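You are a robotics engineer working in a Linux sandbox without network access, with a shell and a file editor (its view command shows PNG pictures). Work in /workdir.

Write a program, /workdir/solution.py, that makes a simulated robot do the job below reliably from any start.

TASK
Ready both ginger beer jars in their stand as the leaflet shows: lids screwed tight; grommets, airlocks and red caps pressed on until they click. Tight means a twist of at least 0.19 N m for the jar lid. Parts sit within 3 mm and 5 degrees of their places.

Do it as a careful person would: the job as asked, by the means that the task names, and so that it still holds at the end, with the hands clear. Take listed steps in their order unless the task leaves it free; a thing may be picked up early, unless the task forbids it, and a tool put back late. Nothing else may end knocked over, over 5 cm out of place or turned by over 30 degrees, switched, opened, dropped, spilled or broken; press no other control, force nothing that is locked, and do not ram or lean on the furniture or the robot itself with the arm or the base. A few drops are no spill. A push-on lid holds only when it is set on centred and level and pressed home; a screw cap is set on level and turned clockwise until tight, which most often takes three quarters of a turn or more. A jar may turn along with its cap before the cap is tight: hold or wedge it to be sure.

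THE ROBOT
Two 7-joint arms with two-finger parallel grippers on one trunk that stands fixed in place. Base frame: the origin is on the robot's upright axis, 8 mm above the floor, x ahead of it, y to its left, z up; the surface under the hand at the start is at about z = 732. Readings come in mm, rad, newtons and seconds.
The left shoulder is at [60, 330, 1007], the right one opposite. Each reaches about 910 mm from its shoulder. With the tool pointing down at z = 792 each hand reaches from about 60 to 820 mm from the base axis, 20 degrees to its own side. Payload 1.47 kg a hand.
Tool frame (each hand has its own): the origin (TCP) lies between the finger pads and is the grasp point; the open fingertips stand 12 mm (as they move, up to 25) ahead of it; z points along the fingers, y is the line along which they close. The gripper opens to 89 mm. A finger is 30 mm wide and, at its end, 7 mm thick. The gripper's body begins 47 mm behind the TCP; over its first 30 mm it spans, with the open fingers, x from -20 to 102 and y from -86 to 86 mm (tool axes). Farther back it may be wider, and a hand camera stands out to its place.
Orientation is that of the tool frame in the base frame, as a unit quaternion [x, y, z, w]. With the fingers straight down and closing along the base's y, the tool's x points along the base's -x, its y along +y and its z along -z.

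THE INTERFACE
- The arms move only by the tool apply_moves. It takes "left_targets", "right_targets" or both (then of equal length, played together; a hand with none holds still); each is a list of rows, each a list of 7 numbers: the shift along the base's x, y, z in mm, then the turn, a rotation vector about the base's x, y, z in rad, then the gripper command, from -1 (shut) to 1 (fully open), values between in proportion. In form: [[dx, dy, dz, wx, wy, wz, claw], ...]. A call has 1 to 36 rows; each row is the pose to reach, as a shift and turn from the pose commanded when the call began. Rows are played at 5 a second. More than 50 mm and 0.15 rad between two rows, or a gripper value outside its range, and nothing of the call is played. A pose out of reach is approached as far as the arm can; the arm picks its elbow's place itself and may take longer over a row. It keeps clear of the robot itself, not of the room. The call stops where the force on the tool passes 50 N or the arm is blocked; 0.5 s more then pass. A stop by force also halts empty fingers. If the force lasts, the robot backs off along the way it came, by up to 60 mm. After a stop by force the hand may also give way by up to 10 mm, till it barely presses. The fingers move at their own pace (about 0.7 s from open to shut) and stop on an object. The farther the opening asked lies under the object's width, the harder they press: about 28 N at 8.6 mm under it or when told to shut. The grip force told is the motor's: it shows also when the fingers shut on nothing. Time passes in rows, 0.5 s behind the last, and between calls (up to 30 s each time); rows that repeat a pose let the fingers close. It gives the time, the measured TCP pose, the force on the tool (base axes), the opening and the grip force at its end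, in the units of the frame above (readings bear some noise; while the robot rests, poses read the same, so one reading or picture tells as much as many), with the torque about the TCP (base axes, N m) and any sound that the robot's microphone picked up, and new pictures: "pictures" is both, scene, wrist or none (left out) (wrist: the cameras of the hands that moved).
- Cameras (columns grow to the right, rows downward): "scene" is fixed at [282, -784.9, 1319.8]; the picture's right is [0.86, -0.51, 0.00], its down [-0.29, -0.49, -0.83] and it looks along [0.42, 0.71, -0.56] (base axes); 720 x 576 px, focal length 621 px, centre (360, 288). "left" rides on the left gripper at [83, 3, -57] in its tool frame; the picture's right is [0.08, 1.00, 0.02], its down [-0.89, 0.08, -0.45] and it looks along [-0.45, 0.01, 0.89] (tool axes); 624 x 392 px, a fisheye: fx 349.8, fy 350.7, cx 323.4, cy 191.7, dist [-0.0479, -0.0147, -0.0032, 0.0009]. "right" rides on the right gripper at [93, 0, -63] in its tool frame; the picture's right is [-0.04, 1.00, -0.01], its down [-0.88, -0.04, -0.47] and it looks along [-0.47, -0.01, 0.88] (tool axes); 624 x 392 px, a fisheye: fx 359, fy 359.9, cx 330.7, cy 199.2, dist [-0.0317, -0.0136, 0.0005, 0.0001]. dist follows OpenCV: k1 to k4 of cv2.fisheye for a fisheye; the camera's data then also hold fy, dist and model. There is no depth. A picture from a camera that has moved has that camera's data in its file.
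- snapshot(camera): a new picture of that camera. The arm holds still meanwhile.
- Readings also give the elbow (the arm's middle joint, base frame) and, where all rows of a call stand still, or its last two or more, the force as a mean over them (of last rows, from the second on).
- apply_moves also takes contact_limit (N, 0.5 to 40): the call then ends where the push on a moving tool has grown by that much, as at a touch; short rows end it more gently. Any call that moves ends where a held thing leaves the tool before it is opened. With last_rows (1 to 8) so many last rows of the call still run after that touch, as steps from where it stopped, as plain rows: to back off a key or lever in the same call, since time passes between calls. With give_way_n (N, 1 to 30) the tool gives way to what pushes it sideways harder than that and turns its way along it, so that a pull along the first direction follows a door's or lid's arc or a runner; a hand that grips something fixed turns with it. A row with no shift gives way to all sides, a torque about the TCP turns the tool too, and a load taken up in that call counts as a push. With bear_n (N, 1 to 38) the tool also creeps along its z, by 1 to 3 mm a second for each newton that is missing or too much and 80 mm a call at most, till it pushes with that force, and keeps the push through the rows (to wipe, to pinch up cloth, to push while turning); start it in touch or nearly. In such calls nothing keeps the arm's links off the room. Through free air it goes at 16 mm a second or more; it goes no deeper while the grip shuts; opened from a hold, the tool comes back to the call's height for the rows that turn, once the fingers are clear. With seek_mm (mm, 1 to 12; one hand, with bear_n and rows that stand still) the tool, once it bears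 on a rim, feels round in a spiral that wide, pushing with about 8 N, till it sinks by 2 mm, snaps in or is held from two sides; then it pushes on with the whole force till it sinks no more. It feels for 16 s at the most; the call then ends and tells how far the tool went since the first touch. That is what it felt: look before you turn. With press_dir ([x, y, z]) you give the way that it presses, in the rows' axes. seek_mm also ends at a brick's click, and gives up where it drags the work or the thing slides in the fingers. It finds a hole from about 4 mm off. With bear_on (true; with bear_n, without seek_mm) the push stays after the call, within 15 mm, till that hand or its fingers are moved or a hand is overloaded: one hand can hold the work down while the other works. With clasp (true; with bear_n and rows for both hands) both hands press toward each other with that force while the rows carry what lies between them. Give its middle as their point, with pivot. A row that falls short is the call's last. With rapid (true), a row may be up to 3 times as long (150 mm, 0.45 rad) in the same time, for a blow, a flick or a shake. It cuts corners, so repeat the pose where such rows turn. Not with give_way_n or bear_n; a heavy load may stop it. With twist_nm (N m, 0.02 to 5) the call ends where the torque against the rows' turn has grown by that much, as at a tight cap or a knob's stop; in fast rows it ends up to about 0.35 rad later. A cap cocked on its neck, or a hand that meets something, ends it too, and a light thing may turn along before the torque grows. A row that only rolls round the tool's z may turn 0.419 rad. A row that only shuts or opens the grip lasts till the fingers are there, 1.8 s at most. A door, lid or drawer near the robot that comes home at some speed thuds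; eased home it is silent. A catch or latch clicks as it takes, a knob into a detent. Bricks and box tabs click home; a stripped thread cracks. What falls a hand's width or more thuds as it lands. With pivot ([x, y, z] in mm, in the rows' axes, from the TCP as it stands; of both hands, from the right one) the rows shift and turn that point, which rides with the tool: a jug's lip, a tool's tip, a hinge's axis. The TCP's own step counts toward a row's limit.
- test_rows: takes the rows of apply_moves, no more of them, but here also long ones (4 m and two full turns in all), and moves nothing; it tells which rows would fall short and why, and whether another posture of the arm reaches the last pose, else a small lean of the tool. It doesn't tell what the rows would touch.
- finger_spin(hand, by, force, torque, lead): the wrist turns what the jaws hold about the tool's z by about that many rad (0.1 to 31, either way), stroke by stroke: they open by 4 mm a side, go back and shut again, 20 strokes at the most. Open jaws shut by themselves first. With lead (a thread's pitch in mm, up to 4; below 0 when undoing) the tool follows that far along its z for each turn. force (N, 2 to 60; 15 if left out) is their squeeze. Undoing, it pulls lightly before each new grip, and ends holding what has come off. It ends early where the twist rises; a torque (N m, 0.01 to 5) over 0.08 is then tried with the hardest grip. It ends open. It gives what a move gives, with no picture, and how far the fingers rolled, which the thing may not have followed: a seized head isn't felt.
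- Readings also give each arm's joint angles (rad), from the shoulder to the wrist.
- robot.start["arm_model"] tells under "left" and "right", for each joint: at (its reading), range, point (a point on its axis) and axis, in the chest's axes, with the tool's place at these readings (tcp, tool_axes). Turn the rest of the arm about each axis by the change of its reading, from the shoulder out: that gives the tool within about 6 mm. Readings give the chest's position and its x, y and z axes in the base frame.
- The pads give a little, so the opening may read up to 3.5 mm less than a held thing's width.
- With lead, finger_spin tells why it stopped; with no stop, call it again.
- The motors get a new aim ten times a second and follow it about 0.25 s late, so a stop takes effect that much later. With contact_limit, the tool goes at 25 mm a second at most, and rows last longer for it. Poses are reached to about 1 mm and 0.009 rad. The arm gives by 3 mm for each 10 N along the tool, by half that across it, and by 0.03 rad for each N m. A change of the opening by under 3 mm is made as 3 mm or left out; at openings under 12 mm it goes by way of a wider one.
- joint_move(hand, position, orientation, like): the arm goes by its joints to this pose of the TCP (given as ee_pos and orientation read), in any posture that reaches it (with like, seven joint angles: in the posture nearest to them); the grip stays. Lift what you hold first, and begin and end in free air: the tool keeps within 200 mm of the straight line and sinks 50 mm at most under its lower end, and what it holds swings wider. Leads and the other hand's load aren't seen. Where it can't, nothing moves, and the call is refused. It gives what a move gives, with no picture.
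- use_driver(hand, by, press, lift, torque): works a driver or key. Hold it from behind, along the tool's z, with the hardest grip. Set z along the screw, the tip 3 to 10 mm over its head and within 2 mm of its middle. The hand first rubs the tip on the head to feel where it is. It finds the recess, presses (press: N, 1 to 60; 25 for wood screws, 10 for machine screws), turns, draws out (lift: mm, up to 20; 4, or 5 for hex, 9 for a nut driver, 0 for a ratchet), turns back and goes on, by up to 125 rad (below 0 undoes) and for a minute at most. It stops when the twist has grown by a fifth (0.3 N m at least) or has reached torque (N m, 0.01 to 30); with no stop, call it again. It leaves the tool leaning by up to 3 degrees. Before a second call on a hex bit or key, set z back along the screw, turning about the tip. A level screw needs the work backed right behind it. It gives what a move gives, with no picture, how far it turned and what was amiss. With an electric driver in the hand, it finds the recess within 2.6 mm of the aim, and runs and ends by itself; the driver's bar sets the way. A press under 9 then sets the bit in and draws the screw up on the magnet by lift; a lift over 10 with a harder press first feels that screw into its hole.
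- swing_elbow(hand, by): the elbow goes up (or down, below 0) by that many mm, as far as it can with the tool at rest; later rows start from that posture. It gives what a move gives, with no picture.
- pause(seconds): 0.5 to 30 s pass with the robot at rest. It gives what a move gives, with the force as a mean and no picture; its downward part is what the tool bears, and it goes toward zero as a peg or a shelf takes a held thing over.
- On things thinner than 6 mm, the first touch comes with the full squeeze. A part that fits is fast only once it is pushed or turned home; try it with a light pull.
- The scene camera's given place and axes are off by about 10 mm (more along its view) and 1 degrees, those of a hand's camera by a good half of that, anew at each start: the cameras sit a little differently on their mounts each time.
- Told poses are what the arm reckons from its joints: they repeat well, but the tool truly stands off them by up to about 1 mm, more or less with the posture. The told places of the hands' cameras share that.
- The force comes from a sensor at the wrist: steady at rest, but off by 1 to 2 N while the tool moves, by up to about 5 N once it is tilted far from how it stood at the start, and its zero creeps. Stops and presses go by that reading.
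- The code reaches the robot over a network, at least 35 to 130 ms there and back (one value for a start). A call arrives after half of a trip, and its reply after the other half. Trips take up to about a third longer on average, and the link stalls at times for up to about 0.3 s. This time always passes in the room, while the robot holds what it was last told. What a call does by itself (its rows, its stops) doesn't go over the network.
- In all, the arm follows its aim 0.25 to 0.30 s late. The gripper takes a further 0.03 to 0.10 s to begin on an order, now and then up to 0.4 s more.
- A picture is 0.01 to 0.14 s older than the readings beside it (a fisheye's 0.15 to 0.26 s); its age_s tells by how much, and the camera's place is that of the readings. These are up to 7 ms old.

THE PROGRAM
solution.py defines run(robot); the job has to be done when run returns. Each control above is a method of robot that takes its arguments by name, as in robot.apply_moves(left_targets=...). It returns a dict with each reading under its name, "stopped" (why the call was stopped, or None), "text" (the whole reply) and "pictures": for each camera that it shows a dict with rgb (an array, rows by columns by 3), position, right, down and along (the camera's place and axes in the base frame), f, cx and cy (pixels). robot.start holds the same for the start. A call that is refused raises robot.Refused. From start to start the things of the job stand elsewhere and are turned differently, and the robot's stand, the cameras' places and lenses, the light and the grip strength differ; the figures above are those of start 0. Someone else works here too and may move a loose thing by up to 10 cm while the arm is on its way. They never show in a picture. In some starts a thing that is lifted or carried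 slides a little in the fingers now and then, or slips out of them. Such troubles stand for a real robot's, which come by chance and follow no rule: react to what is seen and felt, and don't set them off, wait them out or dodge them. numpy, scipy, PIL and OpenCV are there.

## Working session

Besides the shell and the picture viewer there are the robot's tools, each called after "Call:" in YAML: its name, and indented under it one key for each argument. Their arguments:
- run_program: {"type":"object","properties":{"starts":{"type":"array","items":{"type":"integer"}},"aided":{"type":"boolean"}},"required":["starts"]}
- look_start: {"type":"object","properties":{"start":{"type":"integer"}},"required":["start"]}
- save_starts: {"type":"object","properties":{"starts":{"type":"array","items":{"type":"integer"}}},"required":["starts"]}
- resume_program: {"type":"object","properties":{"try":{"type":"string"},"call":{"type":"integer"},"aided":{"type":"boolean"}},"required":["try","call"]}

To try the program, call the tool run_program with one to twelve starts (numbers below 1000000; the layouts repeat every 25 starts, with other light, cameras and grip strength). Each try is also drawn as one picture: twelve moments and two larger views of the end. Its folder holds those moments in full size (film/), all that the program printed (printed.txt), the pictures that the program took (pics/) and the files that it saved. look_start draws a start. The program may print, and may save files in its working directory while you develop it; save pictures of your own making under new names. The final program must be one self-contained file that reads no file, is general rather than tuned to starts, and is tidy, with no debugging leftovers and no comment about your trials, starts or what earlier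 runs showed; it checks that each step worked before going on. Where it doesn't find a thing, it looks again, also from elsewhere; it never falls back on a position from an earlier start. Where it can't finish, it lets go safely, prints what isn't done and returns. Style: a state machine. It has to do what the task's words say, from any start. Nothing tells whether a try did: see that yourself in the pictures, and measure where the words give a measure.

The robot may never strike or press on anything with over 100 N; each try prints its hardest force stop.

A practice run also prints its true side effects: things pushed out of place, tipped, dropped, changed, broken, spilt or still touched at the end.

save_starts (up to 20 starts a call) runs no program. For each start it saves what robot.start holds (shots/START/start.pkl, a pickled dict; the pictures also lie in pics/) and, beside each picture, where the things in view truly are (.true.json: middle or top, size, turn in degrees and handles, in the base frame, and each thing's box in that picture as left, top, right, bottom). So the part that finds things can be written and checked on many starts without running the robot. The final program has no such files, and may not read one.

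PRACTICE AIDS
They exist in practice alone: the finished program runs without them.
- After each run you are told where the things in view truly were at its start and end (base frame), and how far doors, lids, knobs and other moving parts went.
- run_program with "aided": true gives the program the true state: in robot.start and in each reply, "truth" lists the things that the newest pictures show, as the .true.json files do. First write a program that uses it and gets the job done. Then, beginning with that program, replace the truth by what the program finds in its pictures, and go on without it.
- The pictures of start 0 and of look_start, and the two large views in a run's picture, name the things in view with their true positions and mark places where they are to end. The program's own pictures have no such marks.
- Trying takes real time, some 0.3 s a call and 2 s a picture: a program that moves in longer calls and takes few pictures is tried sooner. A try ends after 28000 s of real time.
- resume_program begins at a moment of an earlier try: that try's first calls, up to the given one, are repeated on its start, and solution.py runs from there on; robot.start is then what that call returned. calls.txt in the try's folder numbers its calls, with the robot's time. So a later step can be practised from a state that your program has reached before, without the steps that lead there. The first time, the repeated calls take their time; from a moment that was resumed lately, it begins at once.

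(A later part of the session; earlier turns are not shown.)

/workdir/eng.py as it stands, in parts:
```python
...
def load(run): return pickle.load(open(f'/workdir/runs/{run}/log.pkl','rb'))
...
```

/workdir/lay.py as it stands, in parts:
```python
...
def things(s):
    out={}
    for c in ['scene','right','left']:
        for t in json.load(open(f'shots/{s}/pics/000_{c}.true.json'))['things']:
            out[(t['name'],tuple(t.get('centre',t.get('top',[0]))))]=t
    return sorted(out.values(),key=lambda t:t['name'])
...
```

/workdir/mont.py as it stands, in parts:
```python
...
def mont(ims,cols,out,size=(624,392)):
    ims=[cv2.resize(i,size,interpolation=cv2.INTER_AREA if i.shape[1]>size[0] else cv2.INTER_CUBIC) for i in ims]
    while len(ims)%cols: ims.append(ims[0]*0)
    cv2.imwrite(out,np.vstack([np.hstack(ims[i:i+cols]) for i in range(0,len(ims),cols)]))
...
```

```bash
cd /workdir && ls && ls src runs | head -50 && cat src/p1_vision.py
```

```text
base0.py
cal.pkl
cal2.pkl
cam0.py
eng.py
lay.py
lay2.py
mont.py
pics
reach.py
reach2.py
runs
shots
solution.py
src
start0
t1.py
t10.py
t11.py
t2.py
t3.py
t4.py
t5.py
t6.py
t7.py
t8.py
t9.py
v
runs:
003_start0
004_start0
004_start11
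004_start13
004_start15
004_start18
004_start23
004_start3
004_start5
004_start7
004_start8
005_start7
006_start3

src:
p1_vision.py
"""Ready two ginger beer jars in their stand, step by step as the leaflet shows.

Each hand serves the pocket on its own side. It works with its camera on the far
side and its fingers leaning forward, so that it reaches far and looks straight down.
Lengths are in mm, angles in rad. The parts' measures are nominal: their common scale
and the height of the boards are measured when the hand cameras are calibrated.
"""
import math
from copy import copy
from dataclasses import dataclass, replace
from enum import Enum, auto

import cv2
import numpy as np
from scipy.ndimage import gaussian_filter1d, maximum_filter
from scipy.optimize import least_squares
from scipy.spatial.transform import Rotation

UP = np.array([0.0, 0.0, 1.0])
ZERO = np.zeros(3)
LEVEL = np.eye(3)


# ---------------------------------------------------------------- geometry

def turned(vector):
    return Rotation.from_rotvec(vector).as_matrix()


def heading(yaw):
    return np.array([math.cos(yaw), math.sin(yaw), 0.0])


def bearing(vector):
    return math.atan2(vector[1], vector[0])


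def wrapped(angle, period=2 * math.pi):
    return (angle + period / 2) % period - period / 2


def span(vector):
    """The horizontal length of a vector."""
    return math.hypot(vector[0], vector[1])


def at_height(point, z):
    return np.array([point[0], point[1], z])


def grid(centre, reach, step, first=LEVEL[0], second=LEVEL[1]):
    """A square lattice of points round a centre, as rows by columns by 3."""
    ticks = step * np.arange(-round(reach / step), round(reach / step) + 1)
    return centre + ticks[:, None, None] * first + ticks[None, :, None] * second


def fingertip(width):
    """How far the fingertips stand ahead of the TCP; the jaws swing on 55 mm links."""
    return math.sqrt(55.0 ** 2 - (width / 2 - 9.3) ** 2) - 32.1


# ---------------------------------------------------------------- shapes

# Colour channels, as weights on the logarithms of red, green and blue.
LIGHT = (1 / 3, 1 / 3, 1 / 3)
WHITISH = (0.0, 0.0, 1.0)
REDDISH = (1.0, -1.0, 0.0)
GREENISH = (-1.0, 1.0, 0.0)
BLUISH = (-1.0, 0.0, 1.0)
ANY_COLOUR = None


@dataclass
class Edge:
    """Points along a visible edge. Where its wall faces the eye, `low` shows, else `high`."""
    low: np.ndarray
    high: np.ndarray
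    outward: np.ndarray
    along: np.ndarray
    channel: tuple
    step: float     # by how much the channel should at least be greater inside


def upright_edge(plan, angles, low, high, channel, step):
    outward = np.array([heading(a) for a in angles])
    return Edge(plan + low * UP, plan + high * UP, outward, np.cross(UP, outward), channel, step)


def ring(radius, low, high, channel, step, count=40):
    angles = np.arange(count) * 2 * math.pi / count
    plan = radius * np.array([heading(a) for a in angles])
    return upright_edge(plan, angles, low, high, channel, step)


def square(half, low, high, channel, step, middle=0.0, corner=4.0, count=10):
    angles = np.repeat(np.arange(4), count) * math.pi / 2
    ticks = np.tile(np.linspace(corner - half, half - corner, count), 4)
    plan = np.array([half * heading(a) + t * heading(a + math.pi / 2) for a, t in zip(angles, ticks)])
    return upright_edge(plan + middle * LEVEL[0], angles, low, high, channel, step)


def finger_edges(width):
    """The outline of both fingers as the hand's own camera sees it, in the tool frame."""
    strokes = [((16.3, 2.5, 0), (16.3, 5.9, 0), (0, 0, 1), 4),
               ((16.3, 6.9, -1.5), (16.3, 6.9, -12), (0, 1, 0), 8),
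               ((8.2, 9.4, -8.7), (8.2, 12.9, -8.7), (0, 0, 1), 4),
               ((8.2, 13.9, -10.2), (8.2, 13.9, -20), (0, 1, 0), 6),
               ((13.3, 0.1, 1.2), (-9.7, 0.1, 1.2), (0, 0, 1), 8)]
    root = np.array([0, width / 2, fingertip(width)])
    points, outward, along = [], [], []
    for mirror in (np.array([1, 1, 1]), np.array([1, -1, 1])):
        for start, end, out, count in strokes:
            way = np.subtract(end, start) * mirror
            points += list((np.linspace(start, end, count) + root) * mirror)
            outward += [out * mirror] * count
            along += [way / np.linalg.norm(way)] * count
    points = np.array(points)
    return [Edge(points, points, np.array(outward, float), np.array(along), LIGHT, -0.8)]


POCKET_OFFSET = 52.0    # from the stand's middle to a pocket's

EDGES = {
    "stand": [square(half, 28, 28, LIGHT, step, middle)
              for middle in (POCKET_OFFSET, -POCKET_OFFSET) for half, step in ((30, -0.4), (42, 0.3))],
    "jar": [ring(24, 110, 110, BLUISH, 0.12), ring(21.2, 110, 110, BLUISH, -0.1),
            ring(21.2, 94, 94, BLUISH, -0.1)],
    "weight": [ring(19.45, 3, 9, GREENISH, 0.25)],
    "lid": [ring(28.5, 16, 16, WHITISH, 0.35), ring(7.9, 15.4, 15.4, WHITISH, -0.5, 20)],
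    "grommet": [ring(11.7, 6, 14.6, LIGHT, -0.9)],
    "airlock": [ring(16.1, 22.5, 68, BLUISH, 0.2), ring(4.1, 59, 59, LIGHT, 0.2, 20)],
    "float": [ring(9.9, 0, 29, BLUISH, 0.8)],
    "cap": [ring(18.75, 0, 11.2, REDDISH, 0.55)],
}
JAR_BODY = [square(29, 0, 94, ANY_COLOUR, 0.25, corner=7), square(29, 94, 94, ANY_COLOUR, 0.25, corner=7)]


@dataclass
class Body:
    """A shape at a pose: `foot` is the middle of its underside."""
    edges: list
    foot: np.ndarray
    axes: np.ndarray
    scale: float

    def point(self, local):
        return self.foot + self.scale * np.asarray(local) @ self.axes.T

    def moved(self, shift, turn=ZERO, about=ZERO):
        """The body turned about its own point `about`, then shifted."""
        pivot, rotation = self.point(about), turned(turn)
        return replace(self, foot=pivot + rotation @ (self.foot - pivot) + shift, axes=rotation @ self.axes)

    def showing(self, edge, eye):
        """The local points of an edge that make the outline from this eye."""
        eye = (eye - self.foot) @ self.axes / self.scale
        facing = np.sum((eye - edge.low) * edge.outward, axis=1) > 0
        return np.where(facing[:, None], edge.low, edge.high)

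    @property
    def yaw(self):
        return bearing(self.axes[:, 0])

    @property
    def lean(self):
        return math.acos(min(1.0, self.axes[2, 2]))


# ---------------------------------------------------------------- seeing

def told_axes(shot):
    axes = np.column_stack([shot["right"], shot["down"], shot["along"]])
    return Rotation.from_matrix(axes).as_matrix()


class HandCamera:
    """How a camera is told to sit on its hand, and the correction found for that."""

    def __init__(self, shot, tcp, tool):
        self.tcp = (tcp - shot["position"]) @ told_axes(shot)
        self.tool = told_axes(shot).T @ tool
        self.shift = ZERO
        self.turn = LEVEL
        self.doubt = 9.0    # how far off the fingers may show


class Picture:
    """A picture from a hand camera, with the tool's pose and opening at that moment."""

    def __init__(self, shot, camera, width):
        self.camera, self.width = camera, width
        self.told_eye, self.told_axes = np.array(shot["position"]), told_axes(shot)
        self.tcp = self.told_eye + self.told_axes @ camera.tcp
        self.tool = self.told_axes @ camera.tool
        self.focal = np.array([shot["f"], shot["fy"]], np.float32)
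        self.centre = np.array([shot["cx"], shot["cy"]], np.float32)
        self.lens = [float(k) for k in shot["dist"]]
        self.colour = cv2.GaussianBlur(shot["rgb"].astype(np.float32), (0, 0), 0.6) + 12
        self.log = np.log(self.colour)
        self.uncover()
        self.cover_fingers()

    @property
    def eye(self):
        return self.told_eye + self.told_axes @ self.camera.shift

    @property
    def axes(self):
        return self.told_axes @ self.camera.turn

    def pixels(self, rays):
        """Where rays, given in the camera's axes, fall in the fisheye picture."""
        off = np.sqrt(rays[..., 0] ** 2 + rays[..., 1] ** 2) + 1e-6
        angle = np.arctan2(off, rays[..., 2])
        k, a2 = self.lens, angle * angle
        stretch = angle * (1 + a2 * (k[0] + a2 * (k[1] + a2 * (k[2] + a2 * k[3])))) / off
        stretch[angle > 1.25] = 1e3
        return rays[..., :2] * stretch[..., None] * self.focal + self.centre

    def project(self, points):
        return self.pixels((np.atleast_2d(points) - self.eye) @ self.axes)

    def uncover(self):
        self.clear = np.zeros(self.colour.shape[:2], np.uint8)
        self.clear[3:-3, 3:-3] = 1

    def cover(self, points):
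        """Leave out of all searches what lies in the outline of these points."""
        outline = cv2.convexHull(np.clip(self.project(points), -2000, 2000).astype(np.int32))
        cv2.fillConvexPoly(self.clear, outline, 0)

    def cover_fingers(self):
        doubt, tip = self.camera.doubt, fingertip(self.width)
        for side in (1, -1):
            for front, thick, end in ((16.3, 7, 0), (13.3, 1, 1.2), (8.2, 14, -8.7), (12, 30, -28)):
                block = [(x, side * (self.width / 2 + y), z) for x in (-15 - doubt, front + doubt)
                         for y in (-doubt, thick + doubt) for z in (tip + end + doubt, -22)]
                self.cover(self.tcp + np.array(block) @ self.tool.T)

    def fingers(self):
        return Body(finger_edges(self.width), self.tcp, self.tool, 1.0)


def sample(image, pixels, how=cv2.INTER_LINEAR):
    """The image's values at a 2-D array of pixel places."""
    return cv2.remap(image, np.asarray(pixels, np.float32), None, how)


def colour_change(change):
    """The size of a change of log colour; hue counts more than shade."""
    shade = change.mean(axis=-1, keepdims=True)
    return np.sqrt(shade[..., 0] ** 2 + 6 * np.sum((change - shade) ** 2, axis=-1))


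def likeness(body, feet, pictures, band=1.3, thin=2):
    """For each trial foot, how well (0 to 1) the body's edges show in the pictures."""
    places = feet.reshape(-1, 3)
    total, seen = np.zeros(len(places)), np.zeros(len(places))
    count = sum(len(edge.low[::thin]) for edge in body.edges)
    for picture in pictures:
        to_camera = (body.axes.T @ picture.axes).astype(np.float32)
        for edge in body.edges:
            low, high, outward = (a[::thin].astype(np.float32) for a in (edge.low, edge.high, edge.outward))
            low, high = low * np.float32(body.scale), high * np.float32(body.scale)
            image = picture.log if edge.channel is None else picture.log @ np.float32(edge.channel)
            across = np.float32(band) * outward @ to_camera
            for begin in range(0, len(places), 4000):
                batch = slice(begin, begin + 4000)
                eye = ((picture.eye - places[batch]) @ body.axes).astype(np.float32)
                facing = eye @ outward.T > np.sum(low * outward, axis=1)
                rays = np.where(facing[..., None], low @ to_camera, high @ to_camera) - (eye @ to_camera)[:, None]
                inner, outer = picture.pixels(rays - across), picture.pixels(rays + across)
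                clear = sample(picture.clear, inner) & sample(picture.clear, outer)
                change = sample(image, inner) - sample(image, outer)
                change = colour_change(change) if edge.channel is None else change
                total[batch] += np.sum(np.clip(change / edge.step, -1, 1) * clear, axis=1)
                seen[batch] += clear.sum(axis=1)
    return (total / np.maximum(seen, 0.5 * count * math.sqrt(len(pictures)))).reshape(feet.shape[:-1])


def search(body, pictures, reach, step=2.0, yaws=(0.0,), band=1.3, thin=2):
    """The best match of the body within `reach` of its place, level, and its likeness."""
    feet, best = grid(body.foot, reach, step), (body, -1.0)
    for yaw in yaws:
        trial = body.moved(ZERO, yaw * UP)
        scores = likeness(trial, feet, pictures, band, thin)
        index = np.unravel_index(scores.argmax(), scores.shape)
        if scores[index] > best[1]:
            best = replace(trial, foot=feet[index]), float(scores[index])
    return best


def trace(body, picture, reach):
    """Follow each edge point across its edge to the sharpest change within `reach` pixels.

    Returns the local points that found one, its pixels, the normals there, and the
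    number of points that were in view.
    """
    ticks = np.arange(-reach - 2.5, reach + 2.6, 0.5)
    marks, in_view = [(np.zeros((0, 3)), np.zeros((0, 2)), np.zeros((0, 2)))], 0
    for edge in body.edges:
        local = body.showing(edge, picture.eye)
        pixel, ahead, outside = (picture.project(body.point(local + 0.1 * way))
                                 for way in (0, edge.along, edge.outward))
        normal = (ahead - pixel)[:, ::-1] * (1, -1)
        normal /= np.linalg.norm(normal, axis=1, keepdims=True) + 1e-9
        normal *= np.sign(np.sum((outside - pixel) * normal, axis=1, keepdims=True))
        line = pixel[:, None] + normal[:, None] * ticks[None, :, None]
        clear = sample(picture.clear, line).min(axis=1) > 0
        if clear.sum() < 4:
            continue
        in_view += int(clear.sum())
        colour = sample(picture.colour, line[clear], cv2.INTER_CUBIC)
        fall = -2 * gaussian_filter1d(colour, 1.2, order=1, axis=1)[:, 4:-4]
        if edge.channel is None:
            sharp = colour_change(fall / colour.mean(axis=1, keepdims=True)) / edge.step
        else:
            # A hue is taken against the part's own colour, so that its shading makes no edge.
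            is_hue = abs(sum(edge.channel)) < 0.1
            own = np.median(colour[:, 0] if is_hue else colour.mean(axis=1), axis=0)
            sharp = fall / own @ edge.channel / edge.step
        peak = np.argmax(sharp * np.exp(-0.25 * (ticks[4:-4] / reach) ** 2), axis=1)
        peak, rows = peak.clip(1, sharp.shape[1] - 2), np.arange(len(sharp))
        before, top, after = (sharp[rows, peak + i] for i in (-1, 0, 1))
        fine = 0.25 * (before - after) / np.minimum(before - 2 * top + after, -1e-6)
        good = (top > 0.12) & (np.abs(fine) < 1)
        found = pixel[clear] + normal[clear] * (ticks[4:-4][peak] + fine)[:, None]
        marks.append((local[clear][good], found[good], normal[clear][good]))
    return (*(np.concatenate(column) for column in zip(*marks)), in_view)


def fit_edges(arrange, spread, reaches, begin=None):
    """Find the numbers for which the edges lie best on those in the pictures.

    arrange(numbers) gives (body, picture) pairs; `spread` tells how far each number
    may plausibly be from zero. Returns the numbers and each pair's share of fitting points.
    """
    spread = np.asarray(spread, float)
    numbers = np.zeros(len(spread)) if begin is None else np.array(begin, float)
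    unit = np.eye(len(spread))

    def misses(trial):
        return [np.sum((picture.project(body.point(local)) - found) * normal, axis=1)
                for (body, picture), (local, found, normal, _) in zip(arrange(trial), marks)]

    for reach in reaches:
        marks = [trace(body, picture, reach) for body, picture in arrange(numbers)]
        miss = np.concatenate(misses(numbers))
        slope = np.array([np.concatenate(misses(numbers + 1e-3 * spread * u)) - miss for u in unit]).T * 1e3
        change, weight = np.zeros(len(spread)), np.ones(len(miss))
        for _ in range(6):
            change = -np.linalg.solve(slope.T @ (slope * weight[:, None]) + unit,
                                      slope.T @ (weight * miss) + numbers / spread)
            weight = 1 / (1 + (4 * (miss + slope @ change) / reach) ** 2)
        numbers = numbers + change * spread
    shares = [np.sum(np.abs(miss) < 1.2) / mark[3] if mark[3] else math.nan
              for miss, mark in zip(misses(numbers), marks)]
    return numbers, np.array(shares)


def refine(body, pictures, spread=(5, 5, 0, 0, 0, 0), reaches=(4, 3, 2), about=ZERO):
    """The body shifted and turned to fit the pictures, and the share of its edges that fit."""
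    def moved(numbers):
        return body.moved(numbers[:3], numbers[3:], about)

    numbers, shares = fit_edges(lambda n: [(moved(n), picture) for picture in pictures],
                                np.maximum(spread, 1e-6), reaches)
    return moved(numbers), mean_share(shares)


def mean_share(shares):
    shares = shares[~np.isnan(shares)]
    return float(shares.mean()) if len(shares) else 0.0


def calibrate(camera, pictures, parts):
    """Correct the camera's mount from views of its own fingers and of parts on one board.

    Returns the parts at their fitted places, height and scale, and the share of edges that fit.
    """
    def placed(numbers):
        return {name: replace(body, foot=body.foot + np.append(shift, numbers[6]), scale=body.scale + numbers[7])
                for (name, body), shift in zip(parts.items(), numbers[8:].reshape(-1, 2))}

    def arrange(numbers):
        camera.shift, camera.turn = numbers[:3], turned(numbers[3:6])
        return [(body, picture) for body in placed(numbers).values() for picture in pictures] + fingers

    spread, fingers = [6] * 3 + [0.012] * 3 + [15, 0.04] + [15] * 2 * len(parts), []
    numbers = align_roughly(arrange, np.array(spread))
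    numbers, _ = fit_edges(arrange, spread, (5, 3, 2), numbers)
    for picture in pictures:
        bare = copy(picture)
        bare.uncover()
        fingers.append((picture.fingers(), bare))
    numbers, shares = fit_edges(arrange, spread, (14, 8, 4, 2, 2), numbers)
    arrange(numbers)
    camera.doubt = 1.0
    return placed(numbers), min(mean_share(shares[:-len(fingers)]), mean_share(shares[-len(fingers):]))


def align_roughly(arrange, spread):
    """The numbers that bring each body near to where a search finds it in each picture."""
    def middle(body, picture):
        return picture.project(body.point(body.edges[0].high.mean(axis=0)))[0]

    def misses(numbers):
        pixels = [(middle(*pair) - sight) * weight for pair, sight, weight in zip(arrange(numbers), sights, weights)]
        return np.concatenate(pixels + [numbers / spread])

    sights, weights = [], []
    for body, picture in arrange(0 * spread):
        match, score = search(body, [picture], 26, step=1.5, band=2.2)
        sights.append(middle(match, picture))
        weights.append(float(score > 0.6))
    return least_squares(misses, 0 * spread, x_scale=spread, loss="soft_l1", max_nfev=30).x
```

```bash
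cd /workdir && cat base0.py && cat reach2.py && cat eng.py && cat lay.py && cat mont.py
```

```text
import math, pickle, os, sys, time
import numpy as np, cv2
from scipy.spatial.transform import Rotation as Rot

def frame(yaw, tilt):
    f = np.array([math.cos(yaw), math.sin(yaw), 0.]); up = np.array([0, 0, 1.])
    x = math.cos(tilt)*f + math.sin(tilt)*up
    z = math.sin(tilt)*f - math.cos(tilt)*up
    return np.column_stack([x, np.cross(z, x), z])
LOG=[]
class Arm:
    def __init__(s, robot, name):
        s.r=robot; s.n=name; s.sg=1 if name=='left' else -1
        s.last=robot.start; s.sync(); s.w=s.last[name+'_gripper_width']
        s.sh=np.array([60,330.*s.sg,1007])
    def sync(s):
        s.p=np.array(s.last[s.n+'_ee_pos'],float)
        R=Rot.from_quat(s.last[s.n+'_orientation']).as_matrix()
        s.R=R
        s.yaw=math.atan2(R[0,1],-R[1,1])
        if abs(s.yaw)>3: s.yaw=-math.pi*s.sg
        s.tilt=math.asin(R[2,0])
    def g(s,k): return np.array(s.last[s.n+'_'+k])
    def call(s,rows,**k):
        s.last=s.r.apply_moves(**{s.n+'_targets':rows},**k); return s.last
    def go(s,p=None,yaw=None,tilt=None,w=None,step=35,rstep=0.12,hold=0,v=True,**k):
        p=s.p if p is None else np.array(p,float); yaw=s.yaw if yaw is None else yaw; tilt=s.tilt if tilt is None else tilt
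        if w is not None: s.w=w
        n=max(1,math.ceil(np.linalg.norm(p-s.p)/step),math.ceil(math.hypot(yaw-s.yaw,tilt-s.tilt)/rstep))
        way=[(s.p+(p-s.p)*t,frame(s.yaw+(yaw-s.yaw)*t,s.tilt+(tilt-s.tilt)*t)) for t in list(np.arange(1,n+1)/n)+[1]*hold]
        for i in range(0,len(way),36):
            rows=[[*(q-s.p),*Rot.from_matrix(R@s.R.T).as_rotvec(),float(np.clip(s.w/44.4-1,-1,1))] for q,R in way[i:i+36]]
            s.call(np.array(rows).tolist(),**k)
            s.p,s.R=way[i:i+36][-1]
            if s.last['stopped']: break
        s.yaw,s.tilt=yaw,tilt
        if v: s.show()
        if s.last['stopped']: s.sync()
        return s.last
    def show(s):
        e=Rot.from_matrix(Rot.from_quat(s.g('orientation')).as_matrix()@s.R.T).as_rotvec()
        print(s.n,'t',s.last['clock'],'p',s.g('ee_pos'),'err',(s.g('ee_pos')-s.p).round(1),e.round(3),'F',s.g('contact_force'),'T',s.g('torque'),'w',s.g('gripper_width'),s.g('gripper_force'),s.last['stopped'])
    def snap(s,tag='',cam=None):
        cam=cam or s.n
        r=s.r.snapshot(camera=cam)
        LOG.append(dict(tag=tag,hand=s.n,pic=r['pictures'][cam],p=s.g('ee_pos'),q=s.g('orientation'),w=float(s.g('gripper_width')),truth=r.get('truth')))
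        return r
def dump(): pickle.dump(LOG,open('log.pkl','wb'))
from lay import *
import math
from base0 import frame
def posture(sh,p,yaw,tilt):
    R=frame(yaw,tilt); z=R[:,2]; v=np.array(p)-R@[-9,0,21]-247*z-sh
    side=v-(v@z)*z; w=v-76*side/np.linalg.norm(side); d=np.linalg.norm(w)
    a=math.acos(min(1,(d*d+351.2**2-297.7**2)/(2*d*351.2)))
    pitch=math.asin(w[2]/d)-a-.2225
    f=w[:2]/np.linalg.norm(w[:2])
    return d,pitch-math.atan2(z[2],z[:2]@f)
def rad(sh,p): return math.atan2(p[1]-sh[1],p[0]-sh[0])
def need(sh,p,dy=0,lim=636):
    for t in range(0,90):
        if posture(sh,p,rad(sh,p)+dy,math.radians(t))[0]<lim: return t
H={'starter jar':(75,125,.6),'glass weight':(18,150,0),'jar lid':(8,135,.45),'grommet':(10,150,0),'airlock':(55,200,0),'airlock float':(25,215,0),'dust cap':(6,195,0)}
for s in range(25):
    T=things(s); st=[t for t in T if t['name']=='jar stand'][0]
    a=math.radians(st['yaw']); u=np.array([math.cos(a),math.sin(a),0]); u*=np.sign(u[1])
    for sg in(1,-1):
        sh=np.array([60,330*sg,1007.]); pk=np.array(st['centre'])+sg*50*u; z0=st['foot_top_z'][0]+10; o=[]
        for n,(h0,h1,dy) in H.items():
            t=[t for t in T if t['name']==n and (t['centre'][1]-st['centre'][1])*sg>0][0]; p=[*t['centre'][:2],z0+h0]
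            th=max(need(sh,[*p[:2],z0+h0+90],dy*(h0>70)),need(sh,[*pk[:2],z0+h1],dy))
            o.append((n[-4:],th,round(math.degrees(posture(sh,p,rad(sh,p),math.radians(th))[1]))))
        if min(b for _,_,b in o)<15: print(s,sg,' '.join(f'{n}:{t}/{b}' for n,t,b in o))
import numpy as np, cv2, pickle, math
from scipy.spatial.transform import Rotation as Rot
from scipy.ndimage import gaussian_filter1d
from lay import things
def load(run): return pickle.load(open(f'/workdir/runs/{run}/log.pkl','rb'))
def rv(v): return Rot.from_rotvec(v).as_matrix()
def tip(w): return math.sqrt(55**2-(w/2-8.935)**2)-30.04
class View:
    def __init__(s,e):
        p=e['pic']; s.rgb=p['rgb']; s.k=np.array(p['dist']); s.f=np.array([p['f'],p['fy']]); s.c=np.array([p['cx'],p['cy']])
        s.C0=np.array(p['position']); s.R0=Rot.from_matrix(np.column_stack([p['right'],p['down'],p['along']])).as_matrix()
        s.tp=e['p']; s.tR=Rot.from_quat(e['q']).as_matrix(); s.w=e['w']; s.e=e; s.set(np.zeros(7))
        s.im=cv2.GaussianBlur(s.rgb.astype(np.float32),(0,0),.6)
        m=np.ones(s.rgb.shape[:2],np.uint8); m[:4]=m[-4:]=0; m[:,:4]=m[:,-4:]=0
        for sg in(1,-1):
            P=np.array([[x,sg*(s.w/2+y),z] for x in(-22,24) for y in(-7,22) for z in(tip(s.w)+7,0,-30)])
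            cv2.fillConvexPoly(m,cv2.convexHull(s.proj(s.tp+P@s.tR.T).astype(np.int32)),0)
        s.mask=m
    def set(s,m): s.C=s.C0+s.R0@m[:3]; s.R=s.R0@rv(m[3:6]); s.ff=s.f*(1+m[6])
    def proj(s,P):
        q=(np.asarray(P,float)-s.C)@s.R; r=np.hypot(q[...,0],q[...,1])+1e-9; t=np.arctan2(r,q[...,2]); t2=t*t
        d=t*(1+t2*(s.k[0]+t2*(s.k[1]+t2*(s.k[2]+t2*s.k[3]))))
        return q[...,:2]*(d/r)[...,None]*s.ff+s.c
    def ray(s,u):
        m=(np.array(u,float)-s.c)/s.ff; d=np.linalg.norm(m); t=d
        for _ in range(10): t2=t*t; t=d/(1+t2*(s.k[0]+t2*(s.k[1]+t2*(s.k[2]+t2*s.k[3]))))
        return s.R@np.r_[m/d*math.sin(t),math.cos(t)]
    def samp(s,u,im=None):
        u=np.asarray(u,np.float32); return cv2.remap(s.im if im is None else im,u[...,0],u[...,1],cv2.INTER_LINEAR if im is not None else cv2.INTER_CUBIC)
G=dict(lidR=28.5,lidH=16,holeR=7.93,holeH=15.4,capR=18.75,capH=11.2,floR=9.9,floH=29,wR=19.45,wH=9,gR=11.7,gH=14.6,gH0=6,z=0,capH0=0,floH0=0,wH0=3)
ED={'jar lid':[('lidR','lidH','lidH',1,'white'),('holeR','holeH','holeH',-1,'white')],'dust cap':[('capR','capH0','capH',1,'own')],'airlock float':[('floR','floH0','floH',1,'own')],'glass weight':[('wR','wH0','wH',1,'own')],'grommet':[('gR','gH0','gH',1,'dark')]}
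def measure(v,P,T,O,cue,reach):
    u=v.proj(P); t=v.proj(P+.1*T)-u; n=np.c_[t[:,1],-t[:,0]]; n/=np.linalg.norm(n,axis=1)[:,None]
    n*=np.sign(((v.proj(P+.1*O)-u)*n).sum(1))[:,None]
    ts=np.arange(-reach-2.5,reach+2.6,.5); U=u[:,None]+n[:,None]*ts[None,:,None]
    c=v.samp(U); ok=v.samp(U,v.mask).min(1)>0
    if not ok.any(): return u,n,ok
    if cue=='own':
        F=np.median(c[ok,0],0); F/=np.linalg.norm(F); B=np.median(c[ok,-1],0); B-=F*(B@F); sig=c@(B/np.linalg.norm(B))
    elif cue=='white': sig=-c[...,2]
    else: sig=c.mean(2)
    g=gaussian_filter1d(sig,1.2,order=1,axis=1)[:,4:-4]*2; i=g.argmax(1); ok&=(i>0)&(i<g.shape[1]-1); i=i.clip(1,g.shape[1]-2); r=np.arange(len(i))
    a,b,d=g[r,i-1],g[r,i],g[r,i+1]; ok&=b>1.5
    off=ts[4:-4][i]+.25*(a-d)/np.minimum(a-2*b+d,-1e-6)
    return u+n*off[:,None],n,ok
def calib(V,parts,z0,s,freeG=(),sig=None,fs=1e-6,ssig=.05):
    names=list(parts); g=dict(G)
    x=np.r_[np.zeros(7),z0,s,np.ravel([parts[n] for n in names]),[g[k] for k in freeG]]; x0=x.copy()
    sg=np.r_[[6]*3,[.012]*3,fs,20,ssig,[20]*2*len(names),[2]*len(freeG)]
    shift={}
    for reach in(10,8,4,2,2):
        obs=[]
        g.update(zip(freeG,x[9+2*len(names):]))
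        for iv,v in enumerate(V):
            v.set(x[:7])
            for j,nm in enumerate(names):
                c=np.r_[x[9+2*j:11+2*j],x[7]]
                for R,H0,H1,o,cue in ED[nm]:
                    a=np.linspace(0,2*np.pi,48,endpoint=False); N=np.c_[np.cos(a),np.sin(a),0*a]; T=np.c_[-np.sin(a),np.cos(a),0*a]
                    front=N@(v.C-c)>g[R]*x[8]
                    P=c+x[8]*(N*g[R]+np.outer(np.where(front,g[H0],g[H1]),[0,0,1]))
                    u,n,ok=measure(v,P,T,o*N,cue,reach)
                    if ok.sum()>30: obs.append((iv,j,R,H0,H1,N[ok],front[ok],u[ok],n[ok]))
        def res(x):
            g.update(zip(freeG,x[9+2*len(names):]))
            for v in V: v.set(x[:7])
            return np.concatenate([((V[iv].proj(np.r_[x[9+2*j:11+2*j],x[7]]+x[8]*(N*g[R]+np.outer(np.where(f,g[H0],g[H1]),[0,0,1])))-u)*n).sum(1) for iv,j,R,H0,H1,N,f,u,n in obs])
        r=res(x); J=np.array([(res(x+np.eye(len(x))[i]*sg[i]*1e-3)-r)*1e3 for i in range(len(x))]).T; d=np.zeros(len(x))
        for it in range(6):
            e=r+J@d; w=1/(1+(e/(reach/4 if it else 10))**2)/1.0
            H=J.T@(J*w[:,None])+np.eye(len(x)); d=-np.linalg.solve(H,J.T@(w*r)+(x-x0)/sg)
        x=x+d*sg
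    r=res(x)
    return x,dict(g),1.48*np.median(abs(r)),np.sqrt(np.diag(np.linalg.inv(H)))*sg,obs
def side(s,h):
    T=things(s%25); st=[t for t in T if t['name']=='jar stand'][0]; sg=1 if h=='left' else -1
    b=[t for t in T if t['name']=='parts board'][0]
    return {t['name']:t for t in T if (t['centre'][1]-st['centre'][1])*sg>=0},(st['size'][0]+b['size'][1]+b['size'][0])/(196+290+250)
SETS=[(s,h) for s in [0,3,5,7,8,11,13,15,18,23] for h in('left','right') if (s,h) not in[(15,'right'),(18,'right')]]
import json,pickle,sys
import numpy as np
def things(s):
    out={}
    for c in ['scene','right','left']:
        for t in json.load(open(f'shots/{s}/pics/000_{c}.true.json'))['things']:
            out[(t['name'],tuple(t.get('centre',t.get('top',[0]))))]=t
    return sorted(out.values(),key=lambda t:t['name'])
if __name__=='__main__':
  for s in range(25):
    st=pickle.load(open(f'shots/{s}/start.pkl','rb'))
    print('==',s,st['left_ee_pos'],st['right_ee_pos'],st['pictures']['scene']['position'])
    T=things(s)
    names=sorted(set(t['name'] for t in T))
    if s<3:
      for t in T: print('  ',t['name'],t['centre'],t['size'],t['yaw'],t['tilt'],t['foot_top_z'])
    else:
      print('  ',[(t['name'],t['centre'],t['size'],t['yaw']) for t in T if t['name'] in('jar stand',)], [ (t['name'],t['tilt']) for t in T if t['tilt']], len(T))
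import sys,cv2,glob,numpy as np
def mont(ims,cols,out,size=(624,392)):
    ims=[cv2.resize(i,size,interpolation=cv2.INTER_AREA if i.shape[1]>size[0] else cv2.INTER_CUBIC) for i in ims]
    while len(ims)%cols: ims.append(ims[0]*0)
    cv2.imwrite(out,np.vstack([np.hstack(ims[i:i+cols]) for i in range(0,len(ims),cols)]))
if __name__=='__main__':
    mont([cv2.imread(f) for f in sys.argv[2:]],int(sys.argv[1]),'v/m.png')
```

```bash
cd /workdir && cat t10.py && cat t11.py && cat solution.py
```

```text
import sys,time,pickle; sys.path.insert(0,'src')
from p1_vision import *
from eng import load,side,SETS
np.set_printoptions(linewidth=200,suppress=True,precision=1)
NM=dict(jar='starter jar',weight='glass weight',lid='jar lid',grommet='grommet',airlock='airlock',float='airlock float',cap='dust cap',stand='jar stand')
OUT={}
if __name__=='__main__':
  for s,h in SETS:
    t0=time.time()
    st=pickle.load(open(f'shots/{s}/start.pkl','rb')); P,k=side(s,h); sg=1 if h=='left' else -1
    cam=HandCamera(st['pictures'][h],np.array(st[h+'_ee_pos']),Rotation.from_quat(st[h+'_orientation']).as_matrix())
    L=[e for e in load(f'004_start{s}') if e['hand']==h]; V=[Picture(e['pic'],cam,e['w']) for e in L]
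    parts={}; o=''
    c=np.mean([P[NM[n]]['centre'] for n in ('lid','cap','float','weight')],0)
    for n in ('lid','cap','float','weight','grommet'):
        b,sc=search(Body(EDGES[n],at_height(c,750),LEVEL,.97),[V[0]],170,2.5,band=2.5); e=span(b.foot-P[NM[n]]['centre']); o+=' %.2f%s'%(sc,'!' if e>20 else '')
        if sc>.6: parts[n]=b
    parts,sh=calibrate(cam,[V[i] for i in(1,3,4,6,10,11)],parts); b=list(parts.values())[0]
    print(s,h,o,'share %.2f dz %.1f ds %.3f'%(sh,b.foot[2]-P['jar lid']['foot_top_z'][0],b.scale-k),np.mean([p.foot-P[NM[n]]['centre'] for n,p in parts.items()],0)[:2],'%.1fs'%(time.time()-t0))
    OUT[s,h]=(cam,b.foot[2],b.scale)
  pickle.dump(OUT,open('cal2.pkl','wb'))
from t10 import *
C=pickle.load(open('cal2.pkl','rb'))
for s,h in SETS:
    t0=time.time(); cam,z0,k=C[s,h]; P,_=side(s,h)
    L=[e for e in load(f'004_start{s}') if e['hand']==h]; V=[Picture(e['pic'],cam,e['w']) for e in L]
    c=np.mean([P[NM[n]]['centre'] for n in ('lid','cap','float','weight')],0); o=''
    for n in('jar','airlock'):
        W=[V[i] for i in(0,1,6,7)]
        b,sc=search(Body(EDGES[n],at_height(c,z0),LEVEL,k),W,190,2); tr=np.array(P[NM[n]]['centre'])
        G=grid(at_height(c,z0),190,2); S=likeness(b,G,W); S[np.linalg.norm((G-tr)[...,:2],axis=2)<12]=0
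        o+=' | %s %.2f(%.2f) e%.1f'%(n,sc,S.max(),span(b.foot-tr))
        W=[V[i] for i in((6,7,8,9) if n=='jar' else (13,))]
        b,sc=search(b,W,5,1); b,sh=refine(b,W); o+=' %.2f sh %.2f e%.1f'%(sc,sh,span(b.foot-tr))
        if n=='jar':
            ys=np.radians(np.arange(0,90,1.5)); S=np.array([likeness(replace(b,edges=JAR_BODY).moved(ZERO,y*UP),b.foot[None],W,1.2,1)[0] for y in ys]); y=ys[S.argmax()]
            b2,sh=refine(replace(b,edges=JAR_BODY+EDGES['jar']).moved(ZERO,y*UP),W,(1,1,0,0,0,.05),(3,2,2)); ty=math.radians(P[NM[n]]['yaw'])
            o+=' yaw %.1f %.2f(%.2f) %.1f sh %.2f'%(math.degrees(wrapped(y-ty,math.pi/2)),S.max(),S[abs(wrapped(ys-y,math.pi/2))>.15].max(),math.degrees(wrapped(b2.yaw-ty,math.pi/2)),sh)
    tr=np.array(P['jar stand']['centre'])
    b,sc=search(Body(EDGES['stand'],at_height(tr+[30,20,0],z0),LEVEL,k),[V[0]],100,4,np.arange(0,math.pi,.08),3,4); o+=' | st %.2f e%.1f'%(sc,span(b.foot-tr))
    b,sc=search(b,V[-1:],6,1.5,np.arange(-.06,.07,.02),1.5); b,sh=refine(b,V[-2:],(3,3,3,0,0,.05)); o+=' %.2f sh %.2f %s %.1f'%(sc,sh,b.foot-at_height(tr,z0),math.degrees(wrapped(b.yaw-math.radians(P['jar stand']['yaw']),math.pi)))
    print(s,h[0],o,'%.1fs'%(time.time()-t0))
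import math, pickle, os, sys, time
import numpy as np, cv2
from scipy.spatial.transform import Rotation as Rot

def frame(yaw, tilt):
    f = np.array([math.cos(yaw), math.sin(yaw), 0.]); up = np.array([0, 0, 1.])
    x = math.cos(tilt)*f + math.sin(tilt)*up
    z = math.sin(tilt)*f - math.cos(tilt)*up
    return np.column_stack([x, np.cross(z, x), z])
LOG=[]
class Arm:
    def __init__(s, robot, name):
        s.r=robot; s.n=name; s.sg=1 if name=='left' else -1
        s.last=robot.start; s.sync(); s.w=s.last[name+'_gripper_width']
        s.sh=np.array([60,330.*s.sg,1007])
    def sync(s):
        s.p=np.array(s.last[s.n+'_ee_pos'],float)
        R=Rot.from_quat(s.last[s.n+'_orientation']).as_matrix()
        s.R=R
        s.yaw=math.atan2(R[0,1],-R[1,1])
        if abs(s.yaw)>3: s.yaw=-math.pi*s.sg
        s.tilt=math.asin(R[2,0])
    def g(s,k): return np.array(s.last[s.n+'_'+k])
    def call(s,rows,**k):
        s.last=s.r.apply_moves(**{s.n+'_targets':rows},**k); return s.last
    def go(s,p=None,yaw=None,tilt=None,w=None,step=35,rstep=0.12,hold=0,v=True,**k):
        p=s.p if p is None else np.array(p,float); yaw=s.yaw if yaw is None else yaw; tilt=s.tilt if tilt is None else tilt
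        if w is not None: s.w=w
        n=max(1,math.ceil(np.linalg.norm(p-s.p)/step),math.ceil(math.hypot(yaw-s.yaw,tilt-s.tilt)/rstep))
        way=[(s.p+(p-s.p)*t,frame(s.yaw+(yaw-s.yaw)*t,s.tilt+(tilt-s.tilt)*t)) for t in list(np.arange(1,n+1)/n)+[1]*hold]
        for i in range(0,len(way),36):
            rows=[[*(q-s.p),*Rot.from_matrix(R@s.R.T).as_rotvec(),float(np.clip(s.w/44.4-1,-1,1))] for q,R in way[i:i+36]]
            s.call(np.array(rows).tolist(),**k)
            s.p,s.R=way[i:i+36][-1]
            if s.last['stopped']: break
        s.yaw,s.tilt=yaw,tilt
        if v: s.show()
        if s.last['stopped']: s.sync()
        return s.last
    def show(s):
        e=Rot.from_matrix(Rot.from_quat(s.g('orientation')).as_matrix()@s.R.T).as_rotvec()
        print(s.n,'t',s.last['clock'],'p',s.g('ee_pos'),'err',(s.g('ee_pos')-s.p).round(1),e.round(3),'F',s.g('contact_force'),'T',s.g('torque'),'w',s.g('gripper_width'),s.g('gripper_force'),s.last['stopped'])
    def snap(s,tag='',cam=None):
        cam=cam or s.n
        r=s.r.snapshot(camera=cam)
        LOG.append(dict(tag=tag,hand=s.n,pic=r['pictures'][cam],p=s.g('ee_pos'),q=s.g('orientation'),w=float(s.g('gripper_width')),truth=r.get('truth')))
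        return r
def dump(): pickle.dump(LOG,open('log.pkl','wb'))
def run(robot):
    sys.stdout=open('out.txt','w',buffering=1)
    np.set_printoptions(suppress=True,precision=2,linewidth=200)
    L=Arm(robot,'left')
    def go(tag,*a,**k):
        L.go(*a,v=False,**k); print(tag,L.g('joint angles'),L.g('elbow').round(),L.g('ee_pos')-L.p,[l for l in L.last['text'].split('\n') if not l.startswith(('left_','right_','chest','clock','left joints','right joints'))])
    rad=lambda p:math.atan2(p[1]-330,p[0]-60)
    go('roll',[560,200,1020],-.2,.3)
    lid=np.array([635,56,775.]); pk=np.array([760,-75,900.]); gr=np.array([642,118,790.])
    for dy in (0,.3,-.6,.8):
        go('up',lid+[0,0,130],rad(lid)+dy,.58); go('down',lid); go('up',lid+[0,0,130]); go('pocket',pk,rad(pk))
    print('pause'); 
    for i in range(2): L.last=robot.pause(seconds=.5); print(L.g('ee_pos')-L.p)
    rng=np.random.default_rng(0)
    for i in range(6):
        goal=pk+rng.uniform(-20,0,3)*[1,-1,1]; L.go(goal,v=False,hold=2); e=[L.g('ee_pos')-goal]
        for k in range(3):
            L.p=L.g('ee_pos'); L.go(goal,v=False,hold=2); e.append(L.g('ee_pos')-goal)
        print(*e)
    r=robot.swing_elbow(hand='left',by=100); print(r['left_joint angles'],r['left_elbow'],r['text'][:200])
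```

View /workdir/start0/pics/000_scene.png

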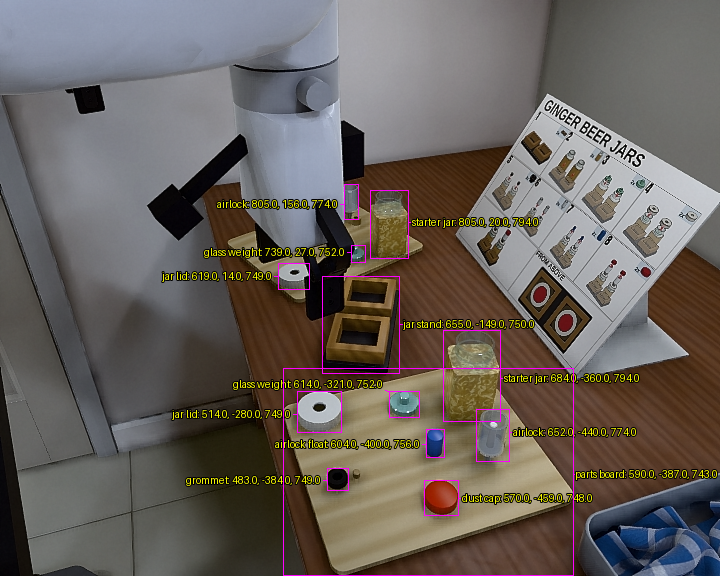

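```bash
cd /workdir && ls runs/004_start0/pics | head -50 | tr '\n' ' '; python - <<'E'
from eng import *
from mont import mont
L=[e for e in load('004_start0') if e['hand']=='left']
mont([L[i]['pic']['rgb'][...,::-1] for i in (0,8,9,11,13,17)],2,'v/m.png')
for t in things(0): print(t['name'],t['centre'],t['size'],t['yaw'],t['foot_top_z'])
E
```

```text
000_left.json 000_left.png 000_right.json 000_right.png 000_scene.json 000_scene.png 008_left.json 008_left.png 010_left.json 010_left.png 013_left.json 013_left.png 015_left.json 015_left.png 017_left.json 017_left.png 020_left.json 020_left.png 022_left.json 022_left.png 025_left.json 025_left.png 027_left.json 027_left.png 029_left.json 029_left.png 032_left.json 032_left.png 034_left.json 034_left.png 036_left.json 036_left.png 039_left.json 039_left.png 041_left.json 041_left.png 043_left.json 043_left.png 046_left.json 046_left.png 048_left.json 048_left.png 050_left.json 050_left.png 054_right.json 054_right.png 056_right.json 056_right.png 059_right.json 059_right.png airlock [805.0, 156.0, 774.0] [31.0, 31.0, 65.0] -41.0 [742.0, 807.0]
airlock [652.0, -440.0, 774.0] [31.0, 31.0, 65.0] 130.0 [742.0, 807.0]
airlock float [723.0, 80.0, 756.0] [19.0, 19.0, 29.0] 165.0 [742.0, 770.0]
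airlock float [604.0, -400.0, 756.0] [19.0, 19.0, 29.0] -65.0 [742.0, 770.0]
dust cap [719.0, 158.0, 748.0] [37.0, 37.0, 12.0] -160.0 [742.0, 754.0]
dust cap [570.0, -459.0, 748.0] [37.0, 37.0, 12.0] -70.0 [742.0, 754.0]
glass weight [739.0, 27.0, 752.0] [38.0, 38.0, 21.0] 129.0 [742.0, 763.0]
glass weight [614.0, -321.0, 752.0] [38.0, 38.0, 21.0] -72.0 [742.0, 763.0]
grommet [635.0, 119.0, 749.0] [23.0, 23.0, 14.0] 131.0 [742.0, 756.0]
grommet [483.0, -384.0, 749.0] [23.0, 23.0, 14.0] 2.0 [742.0, 756.0]
jar lid [619.0, 14.0, 749.0] [55.0, 53.0, 16.0] -66.0 [742.0, 757.0]
jar lid [514.0, -280.0, 749.0] [55.0, 53.0, 16.0] 158.0 [742.0, 757.0]
jar stand [655.0, -149.0, 750.0] [189.0, 92.0, 37.0] -128.0 [732.0, 768.0]
parts board [590.0, -387.0, 743.0] [241.0, 279.0, 22.0] -102.0 [732.0, 754.0]
starter jar [805.0, 20.0, 794.0] [56.0, 56.0, 106.0] -14.0 [742.0, 847.0]
starter jar [684.0, -360.0, 794.0] [56.0, 56.0, 106.0] 63.0 [742.0, 847.0]
```

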